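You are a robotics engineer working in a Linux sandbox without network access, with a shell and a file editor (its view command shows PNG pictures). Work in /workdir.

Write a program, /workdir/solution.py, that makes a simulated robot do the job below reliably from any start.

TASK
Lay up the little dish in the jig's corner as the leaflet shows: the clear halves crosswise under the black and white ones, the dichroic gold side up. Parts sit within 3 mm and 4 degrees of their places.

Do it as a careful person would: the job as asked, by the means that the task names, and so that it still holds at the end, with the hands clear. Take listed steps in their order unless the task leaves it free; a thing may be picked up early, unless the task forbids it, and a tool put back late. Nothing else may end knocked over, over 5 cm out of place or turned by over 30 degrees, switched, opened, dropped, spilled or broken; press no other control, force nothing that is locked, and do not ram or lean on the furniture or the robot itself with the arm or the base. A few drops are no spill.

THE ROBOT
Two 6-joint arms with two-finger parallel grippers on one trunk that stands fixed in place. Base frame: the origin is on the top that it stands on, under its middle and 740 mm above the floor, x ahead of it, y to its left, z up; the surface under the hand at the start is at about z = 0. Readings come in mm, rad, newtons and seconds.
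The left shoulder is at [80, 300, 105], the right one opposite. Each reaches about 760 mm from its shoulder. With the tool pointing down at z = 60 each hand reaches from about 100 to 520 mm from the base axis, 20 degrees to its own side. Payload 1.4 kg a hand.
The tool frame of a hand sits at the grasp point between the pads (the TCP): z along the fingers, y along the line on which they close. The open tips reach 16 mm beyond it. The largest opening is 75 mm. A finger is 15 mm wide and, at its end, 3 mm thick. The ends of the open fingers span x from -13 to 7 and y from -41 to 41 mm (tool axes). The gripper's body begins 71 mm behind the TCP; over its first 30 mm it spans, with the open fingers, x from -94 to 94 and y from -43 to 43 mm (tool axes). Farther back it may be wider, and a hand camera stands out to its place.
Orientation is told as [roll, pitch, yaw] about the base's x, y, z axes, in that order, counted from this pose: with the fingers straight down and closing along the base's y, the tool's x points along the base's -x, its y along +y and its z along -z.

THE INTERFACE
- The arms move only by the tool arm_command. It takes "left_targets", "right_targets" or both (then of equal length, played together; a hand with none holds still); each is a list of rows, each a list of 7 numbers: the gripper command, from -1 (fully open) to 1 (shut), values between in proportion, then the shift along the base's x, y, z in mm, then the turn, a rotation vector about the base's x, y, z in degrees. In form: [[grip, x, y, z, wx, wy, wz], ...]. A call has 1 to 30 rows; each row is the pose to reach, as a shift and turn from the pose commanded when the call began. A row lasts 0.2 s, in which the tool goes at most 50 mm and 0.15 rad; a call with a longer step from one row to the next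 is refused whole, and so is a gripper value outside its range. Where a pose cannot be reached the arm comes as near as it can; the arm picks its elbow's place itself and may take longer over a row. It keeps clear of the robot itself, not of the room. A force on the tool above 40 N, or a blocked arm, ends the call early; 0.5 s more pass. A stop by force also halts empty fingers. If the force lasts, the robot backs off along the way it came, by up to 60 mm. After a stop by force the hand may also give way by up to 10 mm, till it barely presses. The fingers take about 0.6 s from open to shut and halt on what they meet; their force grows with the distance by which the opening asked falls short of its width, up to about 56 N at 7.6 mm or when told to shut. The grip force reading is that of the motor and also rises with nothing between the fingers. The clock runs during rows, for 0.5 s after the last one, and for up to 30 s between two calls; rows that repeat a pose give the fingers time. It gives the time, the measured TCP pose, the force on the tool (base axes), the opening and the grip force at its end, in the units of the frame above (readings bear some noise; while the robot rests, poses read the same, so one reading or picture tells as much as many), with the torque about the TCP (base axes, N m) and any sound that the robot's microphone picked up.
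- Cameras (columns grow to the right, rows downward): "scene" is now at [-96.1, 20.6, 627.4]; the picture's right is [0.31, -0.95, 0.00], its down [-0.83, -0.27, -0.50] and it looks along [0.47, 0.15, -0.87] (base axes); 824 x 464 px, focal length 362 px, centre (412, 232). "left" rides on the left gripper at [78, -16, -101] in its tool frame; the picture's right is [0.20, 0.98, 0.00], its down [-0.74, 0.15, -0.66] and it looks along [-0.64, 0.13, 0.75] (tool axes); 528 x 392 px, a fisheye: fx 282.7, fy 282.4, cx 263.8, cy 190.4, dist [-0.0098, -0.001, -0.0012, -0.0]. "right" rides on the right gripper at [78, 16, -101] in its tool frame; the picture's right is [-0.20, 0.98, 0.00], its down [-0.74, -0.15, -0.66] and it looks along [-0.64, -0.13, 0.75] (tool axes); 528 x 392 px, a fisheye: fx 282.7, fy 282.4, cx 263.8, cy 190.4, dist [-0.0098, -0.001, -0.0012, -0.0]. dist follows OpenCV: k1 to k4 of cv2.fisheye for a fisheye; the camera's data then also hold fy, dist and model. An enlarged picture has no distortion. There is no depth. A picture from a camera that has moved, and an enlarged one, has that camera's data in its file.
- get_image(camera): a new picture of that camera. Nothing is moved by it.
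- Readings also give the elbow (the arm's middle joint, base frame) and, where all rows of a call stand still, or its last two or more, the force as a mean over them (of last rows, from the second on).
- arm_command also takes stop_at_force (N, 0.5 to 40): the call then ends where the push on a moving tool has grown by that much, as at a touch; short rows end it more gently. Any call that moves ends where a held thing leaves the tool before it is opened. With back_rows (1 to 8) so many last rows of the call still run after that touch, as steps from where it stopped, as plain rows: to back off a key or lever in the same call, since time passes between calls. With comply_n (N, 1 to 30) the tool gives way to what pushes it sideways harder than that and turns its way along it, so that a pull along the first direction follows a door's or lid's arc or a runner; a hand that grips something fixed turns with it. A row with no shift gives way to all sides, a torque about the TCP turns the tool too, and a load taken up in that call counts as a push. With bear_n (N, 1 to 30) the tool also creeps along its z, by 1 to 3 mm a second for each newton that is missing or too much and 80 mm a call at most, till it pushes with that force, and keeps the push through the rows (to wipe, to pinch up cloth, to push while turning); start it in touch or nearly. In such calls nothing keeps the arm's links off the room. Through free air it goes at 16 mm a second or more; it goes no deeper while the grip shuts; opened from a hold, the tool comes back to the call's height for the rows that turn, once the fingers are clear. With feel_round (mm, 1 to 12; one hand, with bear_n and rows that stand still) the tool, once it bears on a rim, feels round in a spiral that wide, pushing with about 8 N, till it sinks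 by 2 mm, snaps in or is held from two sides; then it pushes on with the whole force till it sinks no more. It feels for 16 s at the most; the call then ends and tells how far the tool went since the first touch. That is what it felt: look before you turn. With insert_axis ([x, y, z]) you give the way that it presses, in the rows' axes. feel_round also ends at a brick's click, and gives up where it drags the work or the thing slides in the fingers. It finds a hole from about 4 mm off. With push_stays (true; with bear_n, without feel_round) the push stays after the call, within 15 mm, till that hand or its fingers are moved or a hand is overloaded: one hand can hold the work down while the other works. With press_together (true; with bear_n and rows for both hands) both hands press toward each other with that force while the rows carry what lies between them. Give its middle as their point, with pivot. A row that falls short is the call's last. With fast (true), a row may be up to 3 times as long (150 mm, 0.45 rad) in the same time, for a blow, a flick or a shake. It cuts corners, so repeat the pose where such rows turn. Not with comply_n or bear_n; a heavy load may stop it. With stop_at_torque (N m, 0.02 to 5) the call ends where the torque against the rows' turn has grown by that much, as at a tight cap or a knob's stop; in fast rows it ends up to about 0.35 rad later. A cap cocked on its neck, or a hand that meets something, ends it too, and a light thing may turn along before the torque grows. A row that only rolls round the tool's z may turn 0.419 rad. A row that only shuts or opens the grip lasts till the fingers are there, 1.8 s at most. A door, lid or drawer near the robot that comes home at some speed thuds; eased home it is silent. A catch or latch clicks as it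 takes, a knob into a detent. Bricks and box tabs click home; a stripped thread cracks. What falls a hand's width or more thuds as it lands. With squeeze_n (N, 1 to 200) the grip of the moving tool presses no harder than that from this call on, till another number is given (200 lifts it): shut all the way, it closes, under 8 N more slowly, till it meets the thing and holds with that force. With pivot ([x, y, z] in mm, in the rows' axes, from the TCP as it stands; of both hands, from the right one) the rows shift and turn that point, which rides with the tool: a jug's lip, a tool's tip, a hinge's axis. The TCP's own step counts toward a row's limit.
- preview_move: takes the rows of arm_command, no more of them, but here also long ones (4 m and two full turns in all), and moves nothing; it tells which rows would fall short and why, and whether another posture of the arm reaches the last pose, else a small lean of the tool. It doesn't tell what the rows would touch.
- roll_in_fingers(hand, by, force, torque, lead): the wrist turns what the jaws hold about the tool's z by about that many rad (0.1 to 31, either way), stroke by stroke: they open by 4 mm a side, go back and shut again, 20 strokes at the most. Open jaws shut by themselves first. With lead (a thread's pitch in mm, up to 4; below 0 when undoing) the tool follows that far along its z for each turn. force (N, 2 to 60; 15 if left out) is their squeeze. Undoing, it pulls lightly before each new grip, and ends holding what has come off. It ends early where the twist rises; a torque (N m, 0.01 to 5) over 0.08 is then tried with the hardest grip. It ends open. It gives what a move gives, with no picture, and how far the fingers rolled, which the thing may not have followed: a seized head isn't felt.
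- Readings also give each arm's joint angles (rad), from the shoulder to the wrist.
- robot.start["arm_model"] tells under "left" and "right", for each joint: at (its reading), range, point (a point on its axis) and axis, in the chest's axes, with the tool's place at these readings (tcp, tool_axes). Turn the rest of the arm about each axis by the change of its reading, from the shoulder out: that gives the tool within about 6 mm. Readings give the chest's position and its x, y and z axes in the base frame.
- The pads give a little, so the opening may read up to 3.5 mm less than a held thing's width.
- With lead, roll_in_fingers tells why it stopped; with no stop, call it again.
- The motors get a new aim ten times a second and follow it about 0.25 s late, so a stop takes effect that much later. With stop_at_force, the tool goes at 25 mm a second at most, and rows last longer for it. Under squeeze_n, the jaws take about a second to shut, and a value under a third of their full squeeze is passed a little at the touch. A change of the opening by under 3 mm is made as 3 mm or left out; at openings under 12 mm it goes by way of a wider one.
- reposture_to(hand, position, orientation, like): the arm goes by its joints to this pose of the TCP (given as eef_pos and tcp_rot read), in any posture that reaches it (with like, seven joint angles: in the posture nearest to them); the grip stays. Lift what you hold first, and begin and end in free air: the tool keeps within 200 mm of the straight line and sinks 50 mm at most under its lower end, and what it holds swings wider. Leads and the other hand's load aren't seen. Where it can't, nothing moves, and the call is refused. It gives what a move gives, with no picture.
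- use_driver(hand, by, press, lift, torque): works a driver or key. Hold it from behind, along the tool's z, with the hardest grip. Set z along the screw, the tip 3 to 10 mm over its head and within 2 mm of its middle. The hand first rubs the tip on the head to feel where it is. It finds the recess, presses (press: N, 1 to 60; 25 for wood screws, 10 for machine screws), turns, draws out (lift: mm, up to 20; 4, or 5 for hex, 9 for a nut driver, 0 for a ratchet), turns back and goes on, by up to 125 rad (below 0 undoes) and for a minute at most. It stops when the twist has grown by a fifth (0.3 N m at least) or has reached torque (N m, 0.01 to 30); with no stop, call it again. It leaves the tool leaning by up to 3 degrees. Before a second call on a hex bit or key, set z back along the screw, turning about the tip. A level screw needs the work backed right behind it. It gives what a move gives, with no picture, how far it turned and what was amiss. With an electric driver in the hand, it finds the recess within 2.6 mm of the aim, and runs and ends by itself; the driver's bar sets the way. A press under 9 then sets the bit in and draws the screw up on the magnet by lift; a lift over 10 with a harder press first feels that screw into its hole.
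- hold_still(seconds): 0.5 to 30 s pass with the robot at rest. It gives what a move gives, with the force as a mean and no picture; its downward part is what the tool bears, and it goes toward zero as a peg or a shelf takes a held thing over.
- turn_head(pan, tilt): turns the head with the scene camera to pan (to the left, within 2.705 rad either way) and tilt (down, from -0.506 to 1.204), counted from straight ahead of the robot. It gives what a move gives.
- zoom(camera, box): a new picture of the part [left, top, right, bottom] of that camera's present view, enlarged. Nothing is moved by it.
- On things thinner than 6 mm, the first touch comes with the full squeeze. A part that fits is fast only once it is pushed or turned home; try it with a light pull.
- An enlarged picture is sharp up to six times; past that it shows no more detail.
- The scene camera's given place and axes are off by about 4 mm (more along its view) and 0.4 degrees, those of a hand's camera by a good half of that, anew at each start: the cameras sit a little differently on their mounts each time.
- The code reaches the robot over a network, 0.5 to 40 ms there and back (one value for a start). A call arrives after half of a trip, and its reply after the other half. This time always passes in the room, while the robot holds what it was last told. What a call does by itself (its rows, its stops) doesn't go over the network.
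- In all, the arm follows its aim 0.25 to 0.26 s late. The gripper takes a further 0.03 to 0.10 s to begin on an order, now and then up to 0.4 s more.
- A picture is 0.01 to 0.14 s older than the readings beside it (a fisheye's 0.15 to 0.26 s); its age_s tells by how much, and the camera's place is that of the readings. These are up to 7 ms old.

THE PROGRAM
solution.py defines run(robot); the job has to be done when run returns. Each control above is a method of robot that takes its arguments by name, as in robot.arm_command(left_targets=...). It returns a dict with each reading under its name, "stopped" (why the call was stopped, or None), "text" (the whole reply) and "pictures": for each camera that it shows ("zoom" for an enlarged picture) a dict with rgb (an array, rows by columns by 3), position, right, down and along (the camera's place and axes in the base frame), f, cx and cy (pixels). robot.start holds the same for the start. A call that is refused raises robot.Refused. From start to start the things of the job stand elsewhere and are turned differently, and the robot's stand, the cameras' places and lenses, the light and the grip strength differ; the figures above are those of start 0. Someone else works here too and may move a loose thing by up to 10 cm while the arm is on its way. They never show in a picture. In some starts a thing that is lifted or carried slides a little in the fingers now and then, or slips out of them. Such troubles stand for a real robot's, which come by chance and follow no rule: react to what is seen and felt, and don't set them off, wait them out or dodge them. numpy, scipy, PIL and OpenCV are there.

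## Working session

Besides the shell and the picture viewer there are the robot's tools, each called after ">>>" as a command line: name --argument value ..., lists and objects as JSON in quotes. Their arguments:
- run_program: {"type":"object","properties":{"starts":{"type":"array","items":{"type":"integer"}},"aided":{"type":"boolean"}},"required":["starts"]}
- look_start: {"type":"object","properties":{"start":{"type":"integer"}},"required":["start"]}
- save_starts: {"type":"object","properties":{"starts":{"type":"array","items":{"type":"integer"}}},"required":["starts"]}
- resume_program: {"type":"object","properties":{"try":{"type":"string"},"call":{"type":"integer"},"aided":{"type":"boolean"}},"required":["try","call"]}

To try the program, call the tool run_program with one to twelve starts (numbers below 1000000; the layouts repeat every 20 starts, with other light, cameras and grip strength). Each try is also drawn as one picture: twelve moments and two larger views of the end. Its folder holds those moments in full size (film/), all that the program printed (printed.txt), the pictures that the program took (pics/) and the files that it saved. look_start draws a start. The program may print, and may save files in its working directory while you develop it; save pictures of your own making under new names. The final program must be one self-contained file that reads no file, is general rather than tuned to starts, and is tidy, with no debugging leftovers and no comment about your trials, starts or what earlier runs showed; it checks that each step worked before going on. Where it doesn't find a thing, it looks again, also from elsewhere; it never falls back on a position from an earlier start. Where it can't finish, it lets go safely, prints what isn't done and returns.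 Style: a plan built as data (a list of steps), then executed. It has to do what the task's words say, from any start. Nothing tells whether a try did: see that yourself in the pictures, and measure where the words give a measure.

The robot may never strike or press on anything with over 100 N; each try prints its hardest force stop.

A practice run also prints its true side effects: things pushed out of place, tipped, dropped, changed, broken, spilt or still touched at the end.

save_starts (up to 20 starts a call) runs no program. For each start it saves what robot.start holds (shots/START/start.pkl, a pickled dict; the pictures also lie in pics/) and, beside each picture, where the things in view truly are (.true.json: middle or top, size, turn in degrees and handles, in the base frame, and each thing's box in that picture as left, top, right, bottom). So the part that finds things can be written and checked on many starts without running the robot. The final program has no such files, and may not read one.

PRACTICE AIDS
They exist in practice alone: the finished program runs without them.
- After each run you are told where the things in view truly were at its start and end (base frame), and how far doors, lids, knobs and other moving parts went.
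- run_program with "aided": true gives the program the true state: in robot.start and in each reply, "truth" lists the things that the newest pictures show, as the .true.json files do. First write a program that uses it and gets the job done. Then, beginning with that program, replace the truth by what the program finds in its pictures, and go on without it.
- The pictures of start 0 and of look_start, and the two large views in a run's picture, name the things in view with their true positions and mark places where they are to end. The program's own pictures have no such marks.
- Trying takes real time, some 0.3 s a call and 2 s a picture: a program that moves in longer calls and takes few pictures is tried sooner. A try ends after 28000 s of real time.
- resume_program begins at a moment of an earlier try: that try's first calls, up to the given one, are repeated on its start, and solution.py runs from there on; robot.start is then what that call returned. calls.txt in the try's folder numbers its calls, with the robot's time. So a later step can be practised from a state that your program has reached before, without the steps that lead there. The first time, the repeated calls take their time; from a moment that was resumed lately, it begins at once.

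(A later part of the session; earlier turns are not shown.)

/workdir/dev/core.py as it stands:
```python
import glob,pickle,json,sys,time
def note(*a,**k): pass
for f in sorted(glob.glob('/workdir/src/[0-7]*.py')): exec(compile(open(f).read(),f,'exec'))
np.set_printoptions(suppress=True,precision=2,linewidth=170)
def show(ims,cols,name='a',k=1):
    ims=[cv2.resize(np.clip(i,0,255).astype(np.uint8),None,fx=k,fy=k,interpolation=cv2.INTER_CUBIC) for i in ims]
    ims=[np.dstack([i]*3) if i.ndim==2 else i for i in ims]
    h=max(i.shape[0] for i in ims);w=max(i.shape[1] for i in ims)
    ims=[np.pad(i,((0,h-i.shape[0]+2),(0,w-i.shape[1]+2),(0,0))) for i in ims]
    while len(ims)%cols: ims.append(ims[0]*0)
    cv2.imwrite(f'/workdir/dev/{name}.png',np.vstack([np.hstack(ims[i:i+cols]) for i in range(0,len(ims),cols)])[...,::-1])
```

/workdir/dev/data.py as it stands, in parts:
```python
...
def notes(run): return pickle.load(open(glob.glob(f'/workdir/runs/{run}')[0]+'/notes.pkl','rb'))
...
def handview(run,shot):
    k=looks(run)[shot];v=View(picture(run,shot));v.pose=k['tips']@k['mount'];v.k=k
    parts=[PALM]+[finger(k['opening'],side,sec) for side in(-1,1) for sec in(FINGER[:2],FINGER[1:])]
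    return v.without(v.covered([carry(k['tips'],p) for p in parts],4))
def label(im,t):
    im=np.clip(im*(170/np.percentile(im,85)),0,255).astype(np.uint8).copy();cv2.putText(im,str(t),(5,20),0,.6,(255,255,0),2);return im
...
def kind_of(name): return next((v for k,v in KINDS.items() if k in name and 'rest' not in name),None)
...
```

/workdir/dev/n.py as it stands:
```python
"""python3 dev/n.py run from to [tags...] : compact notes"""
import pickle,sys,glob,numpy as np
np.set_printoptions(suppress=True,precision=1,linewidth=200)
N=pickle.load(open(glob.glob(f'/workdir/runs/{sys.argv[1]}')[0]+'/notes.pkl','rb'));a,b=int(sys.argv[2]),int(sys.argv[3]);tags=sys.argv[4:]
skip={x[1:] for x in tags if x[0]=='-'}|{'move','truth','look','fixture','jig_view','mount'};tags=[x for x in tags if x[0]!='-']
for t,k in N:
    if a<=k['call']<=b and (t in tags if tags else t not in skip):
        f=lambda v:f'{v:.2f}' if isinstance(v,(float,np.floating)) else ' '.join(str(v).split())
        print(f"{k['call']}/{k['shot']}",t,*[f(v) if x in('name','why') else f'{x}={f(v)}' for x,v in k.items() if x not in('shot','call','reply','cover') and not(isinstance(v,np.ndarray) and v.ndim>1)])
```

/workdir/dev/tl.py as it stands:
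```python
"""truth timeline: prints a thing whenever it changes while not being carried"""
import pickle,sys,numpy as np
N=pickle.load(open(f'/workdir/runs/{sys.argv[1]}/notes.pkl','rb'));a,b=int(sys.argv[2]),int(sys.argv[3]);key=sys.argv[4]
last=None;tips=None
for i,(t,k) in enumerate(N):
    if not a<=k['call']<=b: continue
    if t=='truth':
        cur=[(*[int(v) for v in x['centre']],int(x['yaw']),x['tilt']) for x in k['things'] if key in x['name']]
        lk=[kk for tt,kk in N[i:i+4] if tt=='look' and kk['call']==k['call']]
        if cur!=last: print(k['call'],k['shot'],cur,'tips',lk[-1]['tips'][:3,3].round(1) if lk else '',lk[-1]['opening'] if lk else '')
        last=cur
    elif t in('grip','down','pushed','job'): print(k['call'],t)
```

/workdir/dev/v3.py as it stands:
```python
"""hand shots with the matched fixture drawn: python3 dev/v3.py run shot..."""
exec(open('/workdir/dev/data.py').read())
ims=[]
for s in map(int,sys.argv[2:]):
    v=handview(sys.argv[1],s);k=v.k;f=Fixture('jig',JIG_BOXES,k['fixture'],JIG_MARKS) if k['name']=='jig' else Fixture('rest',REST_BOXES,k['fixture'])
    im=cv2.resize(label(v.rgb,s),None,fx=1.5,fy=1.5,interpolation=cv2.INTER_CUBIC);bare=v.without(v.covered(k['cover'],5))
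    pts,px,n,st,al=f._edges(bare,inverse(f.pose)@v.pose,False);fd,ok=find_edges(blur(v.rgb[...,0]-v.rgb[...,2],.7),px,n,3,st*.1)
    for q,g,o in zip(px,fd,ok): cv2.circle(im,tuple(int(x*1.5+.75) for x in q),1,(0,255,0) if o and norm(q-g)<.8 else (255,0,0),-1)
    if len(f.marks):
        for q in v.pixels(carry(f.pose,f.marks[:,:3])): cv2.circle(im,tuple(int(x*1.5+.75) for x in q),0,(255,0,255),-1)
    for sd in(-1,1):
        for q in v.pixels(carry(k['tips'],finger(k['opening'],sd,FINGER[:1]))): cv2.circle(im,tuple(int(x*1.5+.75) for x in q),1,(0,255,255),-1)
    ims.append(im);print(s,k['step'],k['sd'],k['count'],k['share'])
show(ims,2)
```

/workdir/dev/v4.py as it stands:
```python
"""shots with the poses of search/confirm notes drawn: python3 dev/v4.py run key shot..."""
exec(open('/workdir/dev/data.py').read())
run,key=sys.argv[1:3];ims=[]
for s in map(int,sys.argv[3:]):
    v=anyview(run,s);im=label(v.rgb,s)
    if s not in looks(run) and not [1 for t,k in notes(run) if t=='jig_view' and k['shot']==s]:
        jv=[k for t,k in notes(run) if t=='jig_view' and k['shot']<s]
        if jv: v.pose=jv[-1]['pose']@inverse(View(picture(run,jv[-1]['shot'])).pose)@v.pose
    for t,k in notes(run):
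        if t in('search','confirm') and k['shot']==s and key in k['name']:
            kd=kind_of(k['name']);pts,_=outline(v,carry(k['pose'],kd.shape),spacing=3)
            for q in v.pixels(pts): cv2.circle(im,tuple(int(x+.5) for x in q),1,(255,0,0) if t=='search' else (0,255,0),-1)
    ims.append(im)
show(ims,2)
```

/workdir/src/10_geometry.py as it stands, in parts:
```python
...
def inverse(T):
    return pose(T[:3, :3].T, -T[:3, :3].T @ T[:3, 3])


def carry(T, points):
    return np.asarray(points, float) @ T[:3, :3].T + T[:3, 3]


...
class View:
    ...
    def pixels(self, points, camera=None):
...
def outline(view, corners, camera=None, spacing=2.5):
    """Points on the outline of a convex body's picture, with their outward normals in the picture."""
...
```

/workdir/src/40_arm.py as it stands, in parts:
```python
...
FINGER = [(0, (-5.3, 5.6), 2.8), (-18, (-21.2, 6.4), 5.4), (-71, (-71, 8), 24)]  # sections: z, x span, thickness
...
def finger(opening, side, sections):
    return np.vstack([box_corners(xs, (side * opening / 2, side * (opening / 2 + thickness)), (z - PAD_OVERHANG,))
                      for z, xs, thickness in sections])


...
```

View /workdir/dev/a.png

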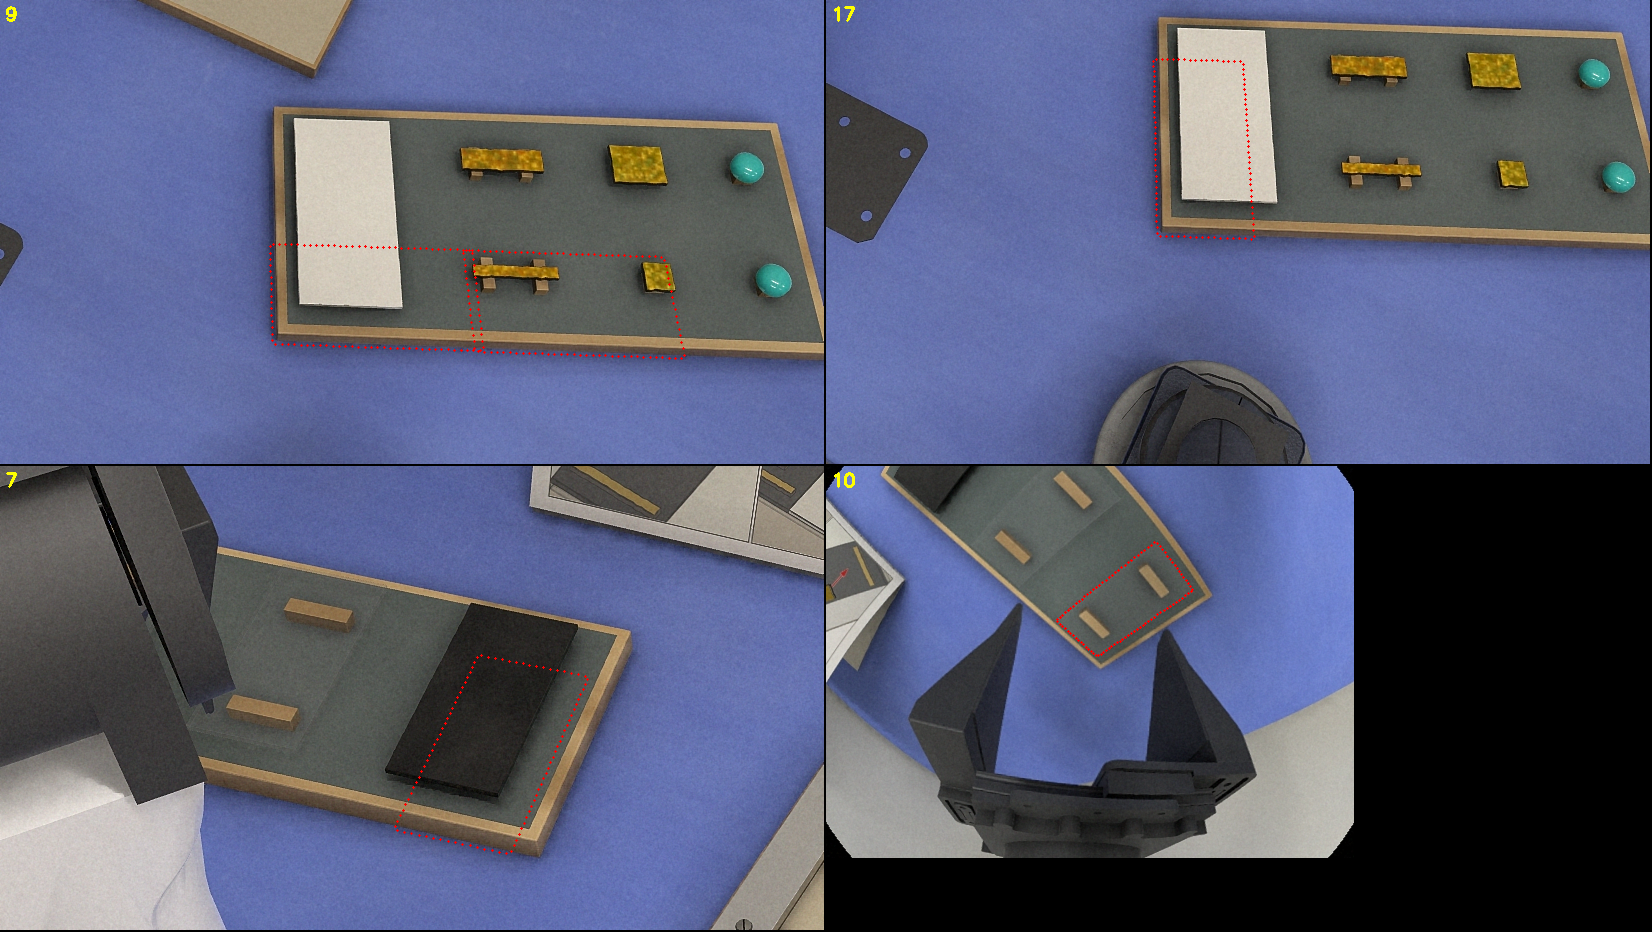

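```bash
cd /workdir && python3 dev/n.py 018_start37 372 413 -hidden | cut -c1-170 | grep -v -e fixture -e jig_view -e "confirm [bwos]"; python3 dev/n.py 018_start37 398 413 look; python3 dev/tl.py 018_start37 370 420 pebble | tail -5
```

```text
372/116 steer k=1.10 off=[-0.4 -0.8 -1.9 -0.2 0.1 0. ] strain=-3.93
375/117 steer k=1.20 off=[ 0.1 0.3 -0.5 0.1 -0. 0. ] strain=-1.96
376/117 released square at=[ 25.1 -68.3 22.4] tips=22.70
381/118 state errors=[('cle', 0.0, 0.0, 0.0), ('cle', 0.0, 0.0, 0.0), ('bla', 0.1, 0.0, -0.0), ('whi', 0.0, 0.0, -0.0), ('bro', -0.3, -0.2, 0.2), ('sli', -0.8, 0.6, -0.5)
381/118 grasp pebble side=right shift=0 angle=0 gap=8.00 lean=0 foot=-0.80 at=[ 254.4 -259. 19. ] to=[247.8 -36.6 12. ]
381/118 grasp pebble side=left shift=0 angle=0 gap=8.00 lean=0 foot=0.50 at=[247.8 -36.6 12. ] to=[360. 119.2 18. ]
384/119 confirm pebble pro=1.00 contra=0.00 d=[ 0.8 0.9 -0. 0. 0. -0. ]
387/120 confirm pebble pro=1.00 contra=0.00 d=[ 0.1 0.2 0. 0. -0. 0. ]
387/120 steer k=1.00 off=[ 0.5 -0.2 0.7 -0.2 0. 0.2] strain=1.01
389/121 steer k=1.00 off=[ 1. 0.6 -0.3 -0.2 -0.1 0.2] strain=-0.33
391/121 gripped pebble opening=14.40 off=[-1. -0.5 0.9] tips=-1.70
394/122 load pebble pro=0.20 contra=0.00 d=[-0.5 -0.1 -0. -0. -0. -0. ]
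396/123 load pebble pro=0.20 contra=0.00 d=[-0. -0. -0. -0. -0. -0.]
396/123 steer k=1.00 off=[ 0.7 -0.1 0.2 -0.4 -0.5 -0.1] strain=0.37
398/124 steer k=1.00 off=[-1.1 0.4 -0.3 0.1 0.1 0.1] strain=-0.07
399/124 released pebble at=[ 230.2 -139.5 15.4] tips=13.19
403/125 state errors=[('cle', 0.0, 0.0, 0.0), ('cle', 0.0, 0.0, 0.0), ('bla', 0.2, 0.0, -0.0), ('whi', 0.0, 0.0, -0.1), ('bro', -0.3, -0.2, 0.2), ('sli', -0.6, 0.7, -0.5)
403/125 grasp pebble side=left shift=0 angle=0 gap=8.00 lean=0 foot=0.50 at=[246.7 -36.2 12. ] to=[360. 119.2 18. ]
406/126 confirm pebble pro=1.00 contra=0.00 d=[ 1.3 -0.7 0. -0. -0. 0. ]
409/127 confirm pebble pro=1.00 contra=0.00 d=[-0.3 0. 0. -0. 0. 0. ]
409/127 steer k=1.00 off=[ 1.3 0.4 1.3 -0. -0.2 0.1] strain=1.22
411/128 steer k=1.00 off=[ 1.1 0.6 5.8 -0.1 -0.2 -0. ] strain=5.42
412/128 TROUBLE something is under the fingers
398/124 look side=right rest step=[-0.7 0.5 -0.3 -0.1 -0.1 0.2] sd=[0.1 0.1 0.4 0.2 0.3 0. ] count=272 share=0.96 opening=14.30
406/126 look side=left rest step=[ 5.2 3.9 -1.7 0.7 -0.3 0.1] sd=[0.7 0.3 0.4 0.3 0.6 0.1] count=283 share=0.95 opening=74.80
409/127 look side=left rest step=[ 0.5 0.7 0. 0.2 -0. 0. ] sd=[0.3 0.1 0.3 0.2 0.4 0.1] count=267 share=0.84 opening=32.80
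411/128 look side=left rest step=[ 0.5 -0.1 0.4 0.1 -0. 0. ] sd=[0.2 0.1 0.3 0.2 0.3 0.1] count=227 share=0.78 opening=32.90
392 121 [(256, -253, 53, -100, 1), (198, -244, 23, -99, 0)] tips  
393 121 [(251, -34, 54, 124, 1), (198, -244, 23, -99, 0)] tips  
395 122 [(252, -31, 28, 125, 1), (198, -244, 23, -99, 0)] tips  
397 123 [(251, -31, 20, 125, 1), (198, -244, 23, -99, 0)] tips  
399 124 [(251, -32, 16, 125, 0), (198, -244, 23, -99, 0)] tips  
```

```bash
cd /workdir && python3 dev/tl.py 018_start114 218 400 white | head -30; python3 dev/n.py 018_start114 224 248 -hidden | cut -c1-170 | grep -v -e fixture -e jig_view -e "confirm b"; python3 dev/n.py 018_start114 234 248 look; echo;  python3 dev/n.py 018_start108 250 268 -hidden | cut -c1-170 | grep -v -e fixture -e jig_view ; python3 dev/n.py 018_start108 255 268 look
```

```text
218 73 [(195, -191, 21, -62, 0)] tips  
224 75 [(195, -191, 50, -62, 1)] tips  
225 75 [(234, -104, 2, -75, 0)] tips  
389 145 [(237, -110, 2, -78, 0)] tips  
391 145 [(233, -90, 2, -77, 0)] tips  
225/75 TROUBLE the white half slipped out of the fingers
226/75 released white half at=[177.7 -96.9 49.8] tips=48.01
234/80 search white half radius=85 pro=1.00 contra=0.00 at=[ 231.7 -102.5 -0. ] yaw=15.86 tilt=0.06
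235/81 state errors=[('cle', 0.0, 0.0, 0.0), ('cle', 0.0, 0.0, 0.0), ('bla', 0.0, 0.0, 0.1)]
235/81 grasp white half side=left shift=0 angle=0 gap=3.50 lean=0 foot=0.50 at=[ 231.7 -102.5 -0. ] to=[280.9 17.7 15. ]
239/82 confirm white half pro=1.00 contra=0.00 d=[ 1. -0.2 -0. -0. -0.1 -0.3]
242/83 confirm white half pro=1.00 contra=0.00 d=[-0.7 1.2 0. -0. 0.1 -0.3]
242/83 steer k=1.00 off=[-3. -0.1 -2.8 0.4 0.2 0.2] strain=-1.71
244/84 confirm white half pro=1.00 contra=0.00 d=[ 0.6 -0.9 0. -0. -0. 0.3]
244/84 steer k=1.10 off=[-2.2 -1.4 0.4 -0.1 -0.4 -0.1] strain=-2.10
246/85 steer k=1.00 off=[-2. -1.3 11. -0.2 -0.3 -0.4] strain=10.53
247/85 TROUBLE something is under the fingers
239/82 look side=left rest step=[ 7.7 -0.9 -2.8 0.7 0.5 -0.2] sd=[1. 0.3 1.8 0.3 0.3 0.2] count=189 share=0.71 opening=74.90
242/83 look side=left rest step=[-1.9 2. -1.1 0. 0.2 -0.2] sd=[2.3 1.1 3.3 0.7 0.9 0.8] count=88 share=0.82 opening=57.00
244/84 look side=left rest step=[-1. -1.1 0.8 -0. -0.4 0. ] sd=[2.7 0.9 3.4 0.8 0.9 0.8] count=93 share=0.66 opening=57.00
246/85 look side=left rest step=[-0.6 0.2 0.5 0.1 0.1 -0.1] sd=[2. 0.7 2.5 0.6 0.7 0.6] count=86 share=0.68 opening=56.60

253/77 load broad bar pro=0.24 contra=0.00 d=[-1.1 0.4 0. 0. 0. 0.3]
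256/78 load broad bar pro=0.25 contra=0.00 d=[ 0. -0.1 -0. -0. 0. 0. ]
256/78 steer k=1.00 off=[ 0.5 -2.3 -2.2 -0. -0. -0.2] strain=-5.61
259/79 steer k=1.00 off=[-0.3 0.3 3.6 0.5 -0. 0.2] strain=6.07
263/80 steer k=1.10 off=[-0.4 -0.2 1.1 0.2 -0. 0.2] strain=5.47
266/81 steer k=1.20 off=[ 0.8 0.6 1. 0.1 -0.1 -0.3] strain=5.42
267/81 TROUBLE something is under the fingers
268/81 released broad bar at=[ 24.8 -13.3 28.3] tips=28.30
256/78 look side=right jig step=[ 0.9 -2. 0.3 0.1 -0.1 -0.2] sd=[0.3 0.4 0.4 0.2 0.2 0.1] count=164 share=0.82 opening=10.90
259/79 look side=right jig step=[-0.5 0.3 -0.1 0. -0. -0. ] sd=[0.3 0.3 0.3 0.2 0.2 0.1] count=123 share=0.79 opening=10.90
263/80 look side=right jig step=[ 0.5 -0.6 0.6 0.1 -0. -0. ] sd=[0.3 0.4 0.4 0.2 0.2 0.1] count=121 share=0.79 opening=10.90
266/81 look side=right jig step=[ 0.1 -0.2 0. 0.1 0. -0. ] sd=[0.3 0.3 0.3 0.2 0.2 0.1] count=158 share=0.79 opening=10.90
```

```bash
cd /workdir && python3 dev/v3.py 018_start37 126 128; cp dev/a.png dev/b.png; python3 dev/v3.py 018_start114 82 85; python3 -c "
import cv2,numpy as np
cv2.imwrite('/workdir/dev/a.png',np.vstack([cv2.imread('/workdir/dev/b.png'),cv2.imread('/workdir/dev/a.png')]))"; cat dev/mv.py; python3 dev/mv.py 018_start108 253 268 broad
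```

```text
126 [ 5.18  3.95 -1.72  0.71 -0.3   0.08] [0.74 0.29 0.4  0.27 0.59 0.11] 283 0.9496644295302014
128 [ 0.46 -0.07  0.36  0.08 -0.01  0.01] [0.21 0.14 0.26 0.17 0.29 0.07] 227 0.7800687285223368
82 [ 7.67 -0.95 -2.79  0.71  0.54 -0.23] [1.   0.33 1.78 0.34 0.28 0.2 ] 189 0.7052238805970149
85 [-0.57  0.15  0.48  0.05  0.08 -0.12] [2.01 0.68 2.53 0.57 0.66 0.58] 86 0.6771653543307087
"""moves with grip/opening: python3 dev/mv.py run from to key"""
exec(open('/workdir/dev/data.py').read())
np.set_printoptions(precision=1)
run=sys.argv[1];a,b=int(sys.argv[2]),int(sys.argv[3]);key=sys.argv[4:]
for t,k in notes(run):
    if not a<=k['call']<=b: continue
    if t=='move': s=k['side'];r=k['reply'];print(k['call'],s[0],'g',round(k['last'][0],2),k['last'][1:4],'op',r[s+'_opening'],'ff',r[s+'_finger_force'],'F',r[s+'_contact_force'],k['stopped'] or '',r.get('sound',''))
    if t=='look': print(k['call'],k['shot'],'look tips',k['tips'][:3,3],k['count'],round(k['share'],2))
    if t=='truth' and key:
        cur=[(x['name'][:5],*[int(v) for v in x['centre']],int(x['yaw']),x['tilt']) for x in k['things'] if any(y in x['name'] for y in key)]
        if cur!=globals().get('last'): print('   ',cur)
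        last=cur
    [('broad', 381, 77, 50, 89, 2)]
253 77 look tips [383.6  73.2  50.4] 124 0.79
    [('broad', 378, 75, 26, 89, 1)]
254 r g 1.0 [ -3.6  -2.  -19.3] op 10.9 ff 22.5 F [2.8, 2.9, 0.3]  
    [('broad', 377, 74, 27, 89, 1)]
255 r g 1.0 [-2.1 -0.1  3.1] op 10.9 ff 22.4 F [2.4, 1.8, 0.2]  
256 78 look tips [380.4  69.   27.4] 164 0.82
    [('broad', 377, 75, 23, 89, 1)]
257 r g 1.0 [-0.4  2.4 -8. ] op 10.9 ff 22.8 F [1.2, 1.5, -0.2]  
    [('broad', 376, 77, 24, 90, 1)]
258 r g 1.0 [ 0.1  0.6 -1.7] op 10.9 ff 23.0 F [5.9, 5.7, 0.9]  
259 79 look tips [379.6  71.5  25.1] 123 0.79
    [('broad', 376, 76, 27, 90, 1)]
260 r g 1.0 [-0.  -0.   3.6] op 10.9 ff 22.5 F [-1.3, -0.7, -0.3]  
    [('broad', 376, 76, 26, 90, 1)]
261 r g 1.0 [ 1.9 -1.4 -1.8] op 10.9 ff 22.6 F [-7.9, -7.5, -1.9]  
    [('broad', 376, 76, 25, 90, 1)]
262 r g 1.0 [-1.4  1.6 -0.7] op 10.9 ff 22.4 F [0.1, 0.2, 0.6]  
263 80 look tips [379.5  71.   26.2] 121 0.79
    [('broad', 376, 76, 27, 90, 1)]
264 r g 1.0 [-0. -0.  3.] op 10.9 ff 22.6 F [0.9, 1.9, -0.5]  
    [('broad', 377, 77, 26, 89, 1)]
265 r g 1.0 [-0.  -0.2 -2.6] op 10.9 ff 23.2 F [1.3, -0.3, 1.0]  
266 81 look tips [380.6  71.8  27.3] 158 0.79
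    [('broad', 377, 77, 29, 89, 1)]
267 r g 1.0 [0.1 0.1 3.6] op 10.9 ff 22.0 F [-2.0, -3.1, -0.2]  
    [('broad', 377, 77, 20, 89, 0)]
268 r g 0.52 [0. 0. 0.] op 17.9 ff 0.0 F [1.1, 1.6, 0.5]  
```

View /workdir/dev/a.png

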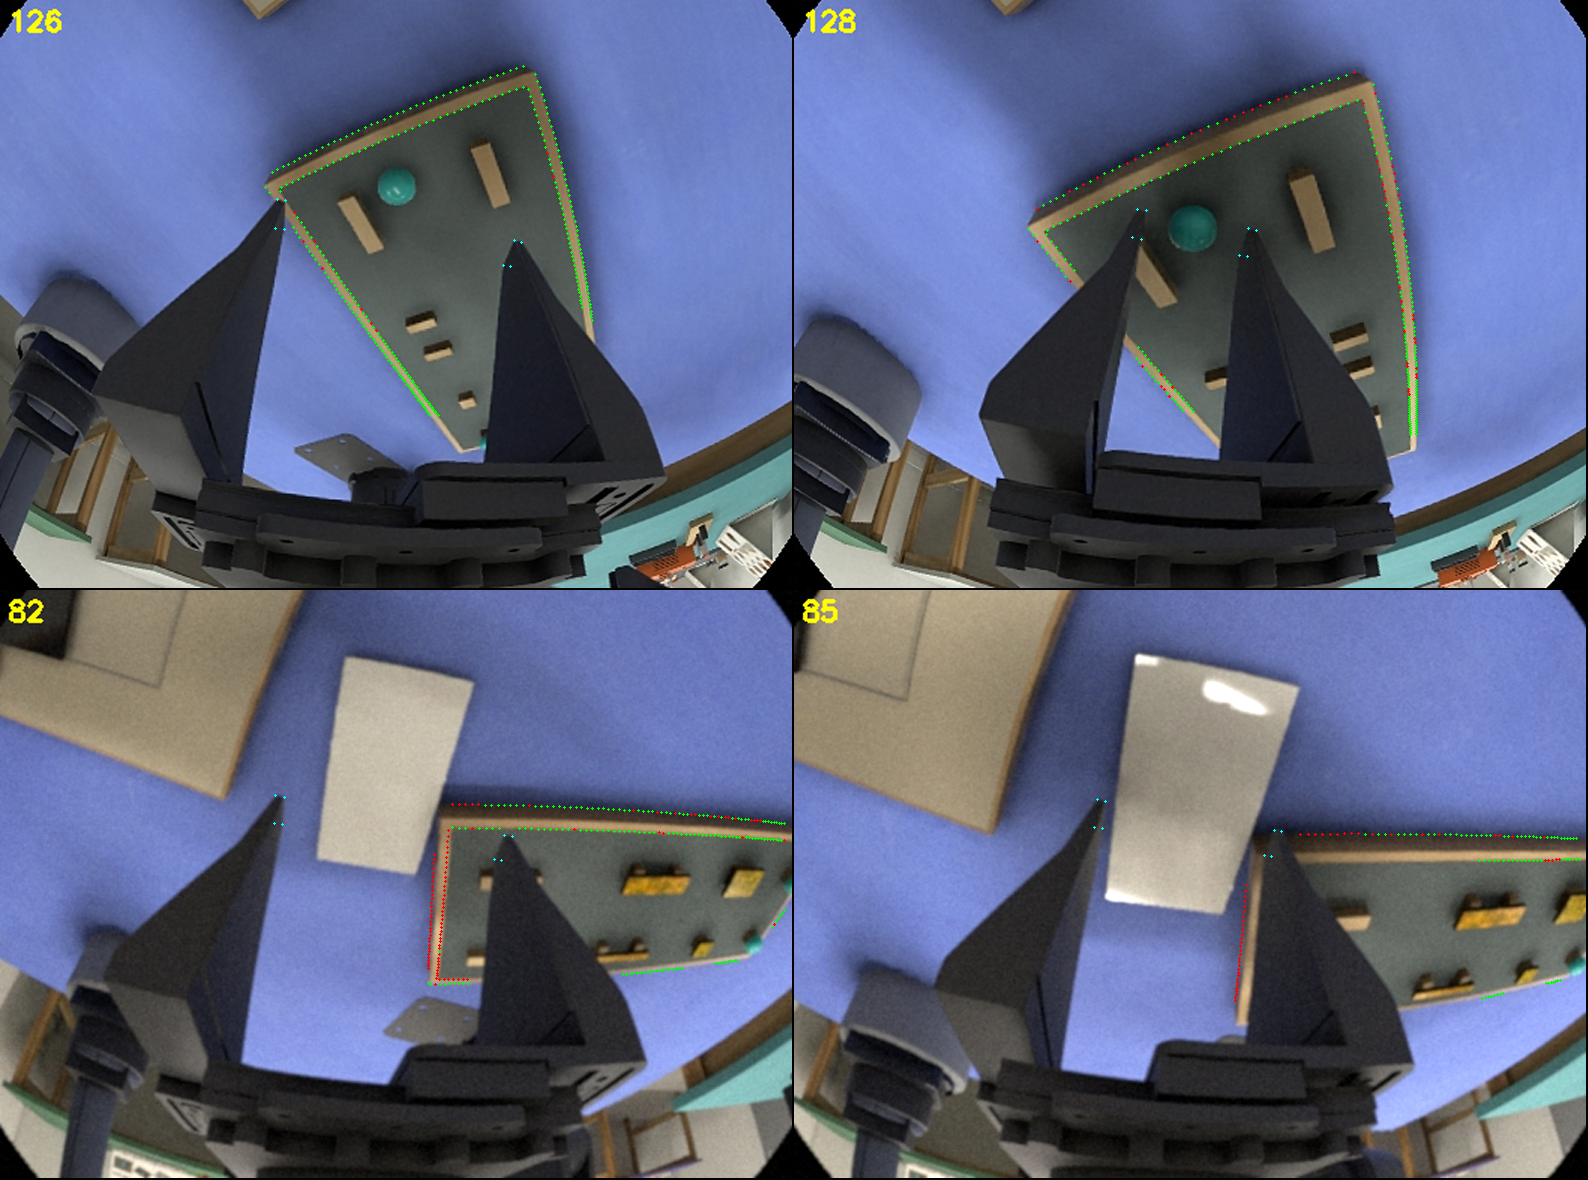

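```bash
cd /workdir && python3 dev/tl.py 018_start110 405 570 pebble | cut -c1-90| head -40; python3 dev/n.py 018_start110 405 567 -hidden | cut -c1-150 | grep -v -e fixture -e jig_view -e "confirm [bwos]" -e steer -e state -e load | head -60
cat > dev/t36.py <<'EOF'
exec(open('/workdir/dev/data.py').read())
R=[]
for d in sorted(glob.glob('/workdir/runs/01[78]_*')):
    run=os.path.basename(d);S=[]
    for t,k in notes(run):
        if t=='steer':
            if k['k']==1: S.append([])
            S[-1].append(k['strain'])
        if t=='grasp': foot=k['foot']
        if t in('gripped','released','pushed','TROUBLE'):
            if len(S)==2 and (t=='released' or t=='gripped' and foot<=0 or t=='TROUBLE'): R.append((max(S[0]),max(S[1]),max(S[1])+min(0,S[0][-1]),run,k['call'],t))
            S=[]
A=np.array([r[:3] for r in R]);print(len(A),np.percentile(A,[50,90,97,99],0).T)
for r in R:
    if max(r[:3])>4.3 and r[3]!='018_start37': print(np.round(r[:3],1),*r[3:])
EOF
python3 dev/t36.py
```

```text
405 129 [(170, -201, 23, -115, 0), (116, -176, 23, -115, 0)] tips [ 139.9 -127.8   18.4] 3
434 137 [(167, -211, 20, -92, 45), (116, -176, 23, -115, 0)] tips  
435 137 [(167, -211, 20, -92, 44), (116, -176, 23, -115, 0)] tips  
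436 137 [(175, -220, 20, 171, 98), (116, -176, 23, -115, 0)] tips  
437 137 [(177, -219, 20, 178, 90), (116, -176, 23, -115, 0)] tips  
464 149 [(177, -219, 20, 178, 90), (116, -175, 24, -120, 2)] tips  
466 149 [(177, -219, 20, 178, 90), (116, -175, 51, -120, 2)] tips  
467 149 [(177, -219, 20, 178, 90), (349, 182, 60, -30, 1)] tips  
469 150 [(177, -219, 20, 178, 90), (363, 176, 35, -30, 1)] tips  
471 151 [(177, -219, 20, 178, 90), (364, 174, 35, -30, 1)] tips  
473 152 [(177, -219, 20, 178, 90), (363, 171, 30, -30, 1)] tips  
474 152 [(177, -219, 20, 178, 90), (361, 172, 26, -30, 1)] tips  
475 152 [(177, -219, 20, 178, 90), (361, 172, 27, -30, 2)] tips  
476 152 [(177, -219, 20, 178, 90), (363, 172, 28, -30, 1)] tips  
480 154 [(177, -219, 20, 178, 90), (363, 172, 22, -30, 0)] tips  
493 158 [(177, -219, 20, 178, 90), (364, 172, 22, -30, 0)] tips  
495 158 [(177, -219, 20, 178, 90), (363, 172, 24, -30, 0)] tips  
496 158 [(177, -219, 20, 178, 90), (364, 173, 24, -30, 0)] tips  
497 158 [(177, -219, 20, 178, 90), (365, 174, 24, -30, 0)] tips  
499 159 [(177, -219, 20, 178, 90), (365, 174, 22, -30, 0)] tips  
518 164 [(175, -219, 20, 180, 90), (365, 174, 22, -30, 0)] tips  
520 164 [(178, -217, 53, -180, 91), (365, 174, 22, -30, 0)] tips  
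521 164 [(231, 1, 50, 45, 91), (365, 174, 22, -30, 0)] tips  
523 165 [(229, 7, 35, 44, 87), (365, 174, 22, -30, 0)] tips  
525 166 [(228, 5, 27, 44, 87), (365, 174, 22, -30, 0)] tips  
527 167 [(228, 5, 20, 45, 90), (365, 174, 22, -30, 0)] tips  
547 173 [(227, 5, 20, 45, 90), (365, 174, 22, -30, 0)] tips  
552 174 [(226, 7, 20, 43, 88), (365, 174, 22, -30, 0)] tips  
553 174 [(225, 7, 20, 43, 88), (365, 174, 22, -30, 0)] tips  
554 174 [(219, 13, 18, 59, 141), (365, 174, 22, -30, 0)] tips  
555 174 [(216, 16, 16, 60, 180), (365, 174, 22, -30, 0)] tips  
407/129 gripped square opening=13.30 off=[-1.6 0.5 -0.1] tips=-0.70
419/133 released square at=[ 25.3 -68.6 20.4] tips=19.60
423/134 grasp pebble side=left shift=0 angle=0 gap=8.00 lean=-8 foot=-0.80 at=[ 169.5 -205.1 19. ] to=[365. 171.3 18. ]
427/135 confirm pebble pro=1.00 contra=0.00 d=[ 0.4 0.6 0. 0. 0. -0. ]
430/136 confirm pebble pro=1.00 contra=0.00 d=[ 0.2 -0.1 -0. -0. -0. 0. ]
435/137 gripped pebble opening=0.00 off=[ 2.6 -1. -4.7] tips=4.14
439/138 confirm pebble pro=0.00 contra=1.00 d=[ 0. 0. -0. -0. 0. -0.]
439/138 confirm pebble pro=0.00 contra=1.00 d=[ 0. 0. -0. -0. 0. -0.]
439/138 TROUBLE the pebble isn't where it was
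447/143 search pebble radius=85 pro=0.79 contra=0.21 at=[ 178.3 -224. 12. ] yaw=0.00 tilt=0.00
448/144 grasp pebble side=left shift=0 angle=0 gap=8.00 lean=16 foot=-0.80 at=[ 114.7 -179.6 19. ] to=[365. 171.3 18. ]
452/145 confirm pebble pro=1.00 contra=0.00 d=[ 1.3 -0.1 0. 0. 0. 0. ]
455/146 confirm pebble pro=1.00 contra=0.00 d=[ 0.3 -0.1 0. -0. -0. 0. ]
457/147 confirm pebble pro=1.00 contra=0.00 d=[ 0.1 0.5 -0. -0. 0. 0. ]
465/149 gripped pebble opening=14.40 off=[-0.5 0.9 0.3] tips=-1.11
480/154 released pebble at=[ 75.9 -25.1 21.7] tips=22.05
484/155 confirm pebble pro=1.00 contra=0.00 d=[-1.8 -2.1 -0. -0. 0. -0. ]
484/155 grasp pebble side=left shift=0 angle=0 gap=3.50 lean=0 foot=1.30 at=[363.6 168.6 18. ] to=[365. 171.3 18. ]
487/156 confirm pebble pro=1.00 contra=0.00 d=[ 0.1 0.7 -0. -0. -0. -0. ]
490/157 confirm pebble pro=0.98 contra=0.00 d=[-0.5 -0.3 -0. 0. 0. -0. ]
494/158 gripped pebble opening=14.40 off=[ 0.1 -0.8 0.5] tips=0.89
499/159 released pebble at=[ 76. -25.5 19.2] tips=18.71
503/160 confirm pebble pro=1.00 contra=0.00 d=[ 0.1 -0.4 -0. -0. 0. -0. ]
503/160 grasp pebble side=right shift=0 angle=0 gap=8.00 lean=0 foot=0.50 at=[ 178.3 -224. 12. ] to=[230.4 -2.8 12. ]
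503/160 grasp pebble side=left shift=0 angle=0 gap=8.00 lean=0 foot=0.50 at=[230.4 -2.8 12. ] to=[315. 171.3 18. ]
506/161 confirm pebble pro=1.00 contra=0.00 d=[-1.1 4.5 0. -0. 0. 0. ]
509/162 confirm pebble pro=1.00 contra=0.00 d=[-0. 1.2 -0. -0. -0. -0. ]
511/163 confirm pebble pro=1.00 contra=0.00 d=[-0.1 -0.1 -0. -0. 0. -0. ]
519/164 gripped pebble opening=14.40 off=[1.2 2.4 0.8] tips=0.00
527/167 released pebble at=[ 249.9 -159.7 14.3] tips=14.61
531/168 confirm pebble pro=1.00 contra=0.00 d=[ 0. -0. 0. -0. -0. -0.]
531/168 grasp pebble side=left shift=0 angle=0 gap=8.00 lean=0 foot=0.50 at=[230.6 -3.1 12. ] to=[315. 171.3 18. ]
534/169 confirm pebble pro=0.70 contra=0.30 d=[-1.8 0.8 0. -0. -0. -0. ]
534/169 search pebble radius=12 pro=0.71 contra=0.29 at=[226.1 0.8 12. ] yaw=-134.94 tilt=0.00
537/170 confirm pebble pro=0.72 contra=0.28 d=[-0.1 -0.8 0. 0. 0. -0. ]
539/171 confirm pebble pro=0.64 contra=0.36 d=[-0.3 -0.4 0. 0. 0. -0. ]
553/174 gripped pebble opening=7.80 off=[-0.9 -0.9 0.8] tips=0.00
557/175 confirm pebble pro=0.00 contra=1.00 d=[ 0. 0. 0. 0. -0. -0.]
557/175 confirm pebble pro=0.00 contra=1.00 d=[ 0. 0. 0. 0. -0. -0.]
557/175 search pebble radius=12 pro=0.75 contra=0.00 at=[218.1 8.6 12. ] yaw=-134.94 tilt=0.00
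557/175 TROUBLE the pebble has moved
564/180 search pebble radius=85 pro=1.00 contra=0.00 at=[217.7 11.9 12. ] yaw=-0.00 tilt=0.00
565/181 confirm pebble pro=1.00 contra=0.00 d=[-0. 0. 0. 0. -0. -0.]
566/182 TROUBLE there is no way to take the pebble
306 [[0.87 2.31 2.87 3.61]
 [0.21 3.26 5.88 9.04]
 [0.03 2.06 5.75 8.39]]
[ 5.3 -0.1 -0.1] 017_start40 383 gripped
[0.7 5.7 5.7] 018_start101 285 released
[2.5 6.6 2.6] 018_start101 346 released
[-2.8  5.2  1.7] 018_start104 415 released
[-5.6  6.1  0.5] 018_start108 267 TROUBLE
[-2.9  4.4  1.5] 018_start108 342 released
[-2.4  5.2  2.1] 018_start109 227 released
[-1.7 10.5  8.4] 018_start114 247 TROUBLE
[-0.1 10.4 10.3] 018_start114 267 TROUBLE
[1.5 7.6 7.6] 018_start114 287 TROUBLE
[-1.4 11.4  9.9] 018_start114 306 TROUBLE
[1.8 9.1 9.1] 018_start114 326 TROUBLE
[2.  6.2 6.2] 018_start114 364 TROUBLE
[ 5.  -0.7 -0.7] 018_start119 355 gripped
```

```bash
cd /workdir && python3 dev/mv.py 018_start110 424 437 pebble | cut -c1-150; python3 dev/n.py 018_start110 424 437 steer; python3 dev/v4.py 018_start110 pebble 137 143 169 180
```

```text
    [('turqu', 170, -201, 23, -115, 0), ('turqu', 116, -176, 23, -115, 0)]
424 l g -1.0 [0. 0. 0.] op 74.9 ff 0.0 F [0.2, 0.9, -0.8]  
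425 l g -1.0 [ -37.2 -360.7  -47.3] op 74.9 ff 0.1 F [-0.6, 0.5, -1.0]  
426 l g -1.0 [ -23.5 -204.7  -37.1] op 74.9 ff 0.1 F [-0.5, 2.3, -1.1]  
427 135 look tips [ 172.9 -208.1   49.4] 226 0.9
428 l g 0.15 [0. 0. 0.] op 33.1 ff 0.1 F [0.1, 0.1, -0.6]  
429 l g 0.15 [ -0.8   2.7 -12.3] op 33.1 ff 0.1 F [2.0, -2.7, 0.4]  
430 136 look tips [ 170.2 -206.5   31.6] 214 0.91
431 l g 0.15 [  0.1   1.1 -12.8] op 33.1 ff 0.0 F [1.3, -3.0, 0.4]  
432 l g 0.15 [ 1.3  1.  -0.6] op 33.1 ff 0.0 F [1.5, -3.2, 0.8]  
433 137 look tips [ 169.9 -205.3   19.1] 199 0.88
    [('turqu', 167, -211, 20, -92, 45), ('turqu', 116, -176, 23, -115, 0)]
434 l g 1.0 [0. 0. 0.] op 0.0 ff 38.9 F [0.9, -3.1, 1.3]  
    [('turqu', 167, -211, 20, -92, 44), ('turqu', 116, -176, 23, -115, 0)]
435 l g 1.0 [0. 0. 0.] op 0.0 ff 38.0 F [1.4, -3.7, 1.2]  
    [('turqu', 175, -220, 20, 171, 98), ('turqu', 116, -176, 23, -115, 0)]
436 l g 0.15 [0. 0. 0.] op 32.0 ff 0.0 F [1.2, -2.7, 1.3]  
    [('turqu', 177, -219, 20, 178, 90), ('turqu', 116, -176, 23, -115, 0)]
437 l g 0.15 [-0.2  0.6 12.4] op 32.0 ff 0.1 F [-2.2, 3.6, -0.8]  
430/136 steer k=1.00 off=[ 0.1 -1.8 -1.3 1. 0.2 0.2] strain=-1.06
433/137 steer k=1.00 off=[-0.2 -0.6 0.2 0.1 0.1 -0.4] strain=0.41
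```

View /workdir/dev/a.png

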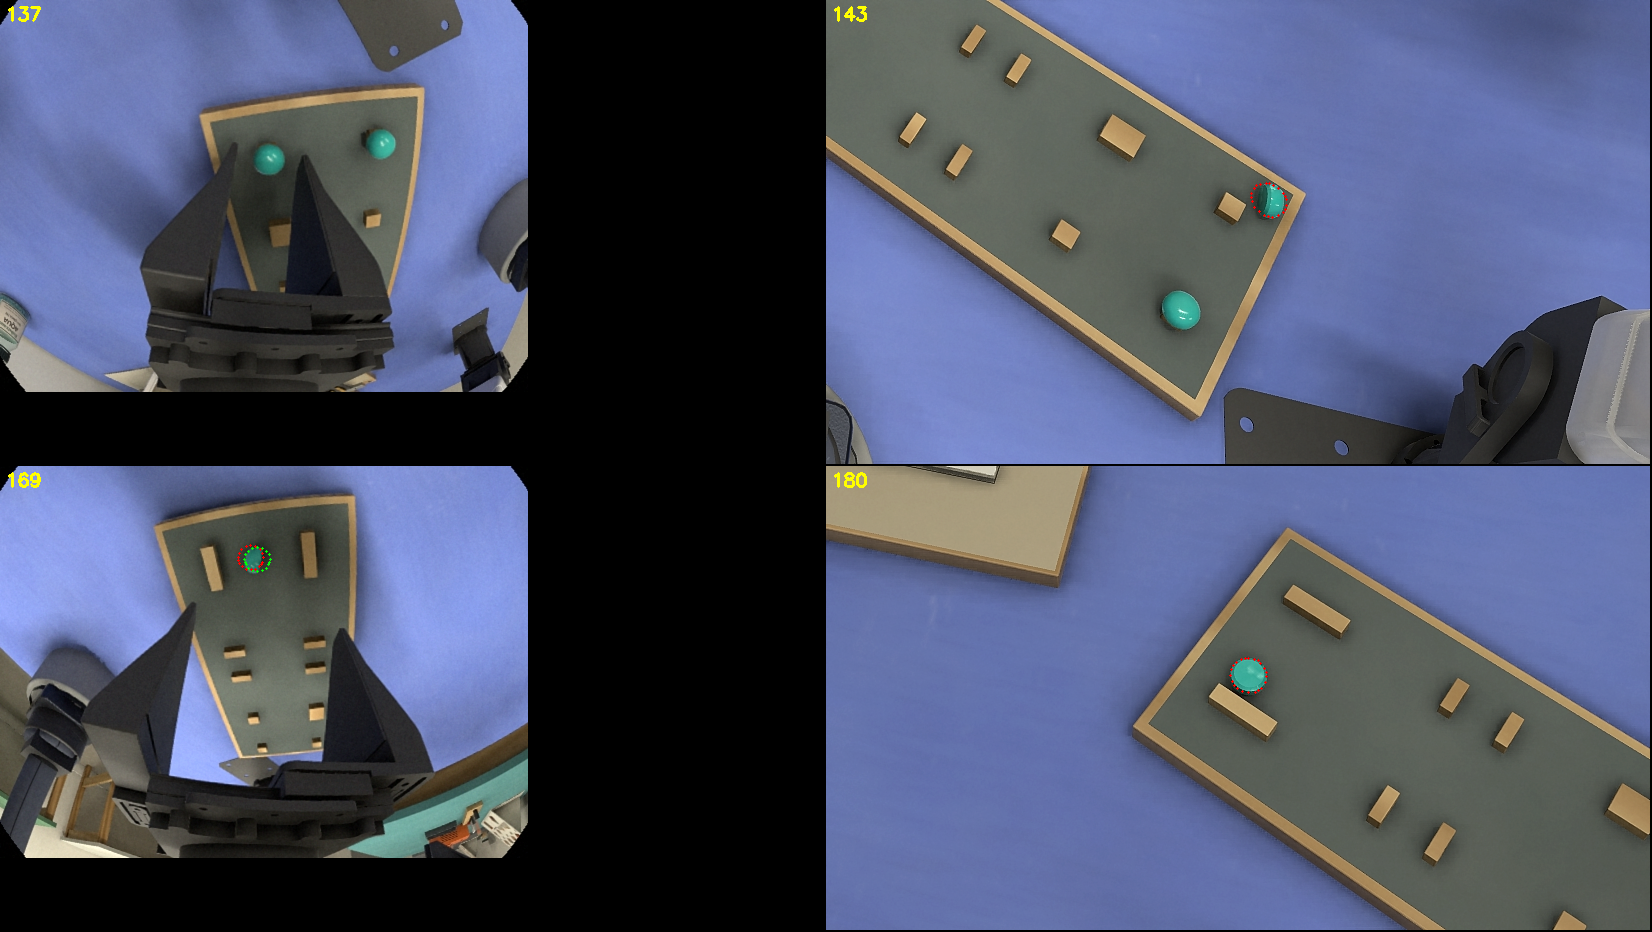

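```bash
cd /workdir && cat > dev/v5.py <<'EOF'
"""last look before grips, enlarged, with the piece's last pose and the fingertips drawn: python3 dev/v5.py key run:shot..."""
exec(open('/workdir/dev/data.py').read())
ims=[]
for a in sys.argv[2:]:
    run,s=a.split(':');s=int(s);v=handview(run,s);k=v.k;Z=5
    c=[q for t,q in notes(run) if t in('search','confirm') and q['shot']<=s and sys.argv[1] in q['name']][-1];kd=kind_of(c['name'])
    im=cv2.resize(label(v.rgb,s),None,fx=Z,fy=Z,interpolation=cv2.INTER_CUBIC);P=lambda q:tuple(int(x*Z+Z/2) for x in q)
    for q in v.pixels(outline(v,carry(c['pose'],kd.shape),spacing=1)[0]): cv2.circle(im,P(q),1,(255,0,0),-1)
    for sd in(-1,1):
        for q in v.pixels(carry(k['tips'],finger(k['opening'],sd,FINGER[:1]))): cv2.circle(im,P(q),2,(0,255,255),-1)
    u,w=P(v.pixels(k['tips'][:3,3]));ims.append(im[w-220:w+160,u-300:u+300]);print(a,'piece in hand',(inverse(k['tips'])@c['pose'])[:3,3],k['sd'])
show(ims,3)
EOF
python3 dev/v5.py pebble 018_start110:137 018_start110:149 018_start110:158 018_start37:121 018_start110:164 018_start110:174; grep mount runs/018_start110/notes.txt
```

```text
018_start110:137 piece in hand [-0.61  0.32 -0.02] [0.29 0.12 0.49 0.22 0.45 0.11]
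018_start110:149 piece in hand [ 1.13 -0.79  1.42] [0.46 0.76 1.05 0.2  0.34 0.15]
018_start110:158 piece in hand [-0.32  0.25  1.45] [0.17 0.1  0.35 0.15 0.22 0.08]
018_start37:121 piece in hand [ 0.58  0.98 -1.1 ] [0.32 0.25 0.64 0.3  0.56 0.22]
018_start110:164 piece in hand [-0.15  0.18 -0.17] [0.24 0.47 0.97 0.31 0.54 0.27]
018_start110:174 piece in hand [-0.73 -0.77  1.37] [0.27 0.21 0.22 0.31 0.68 0.21]
16 mount side=left shift=[-1.8  2.4  4.4] share=0.86
506 mount side=right shift=[ 0.7 -2.1 -4.6] share=0.64
```

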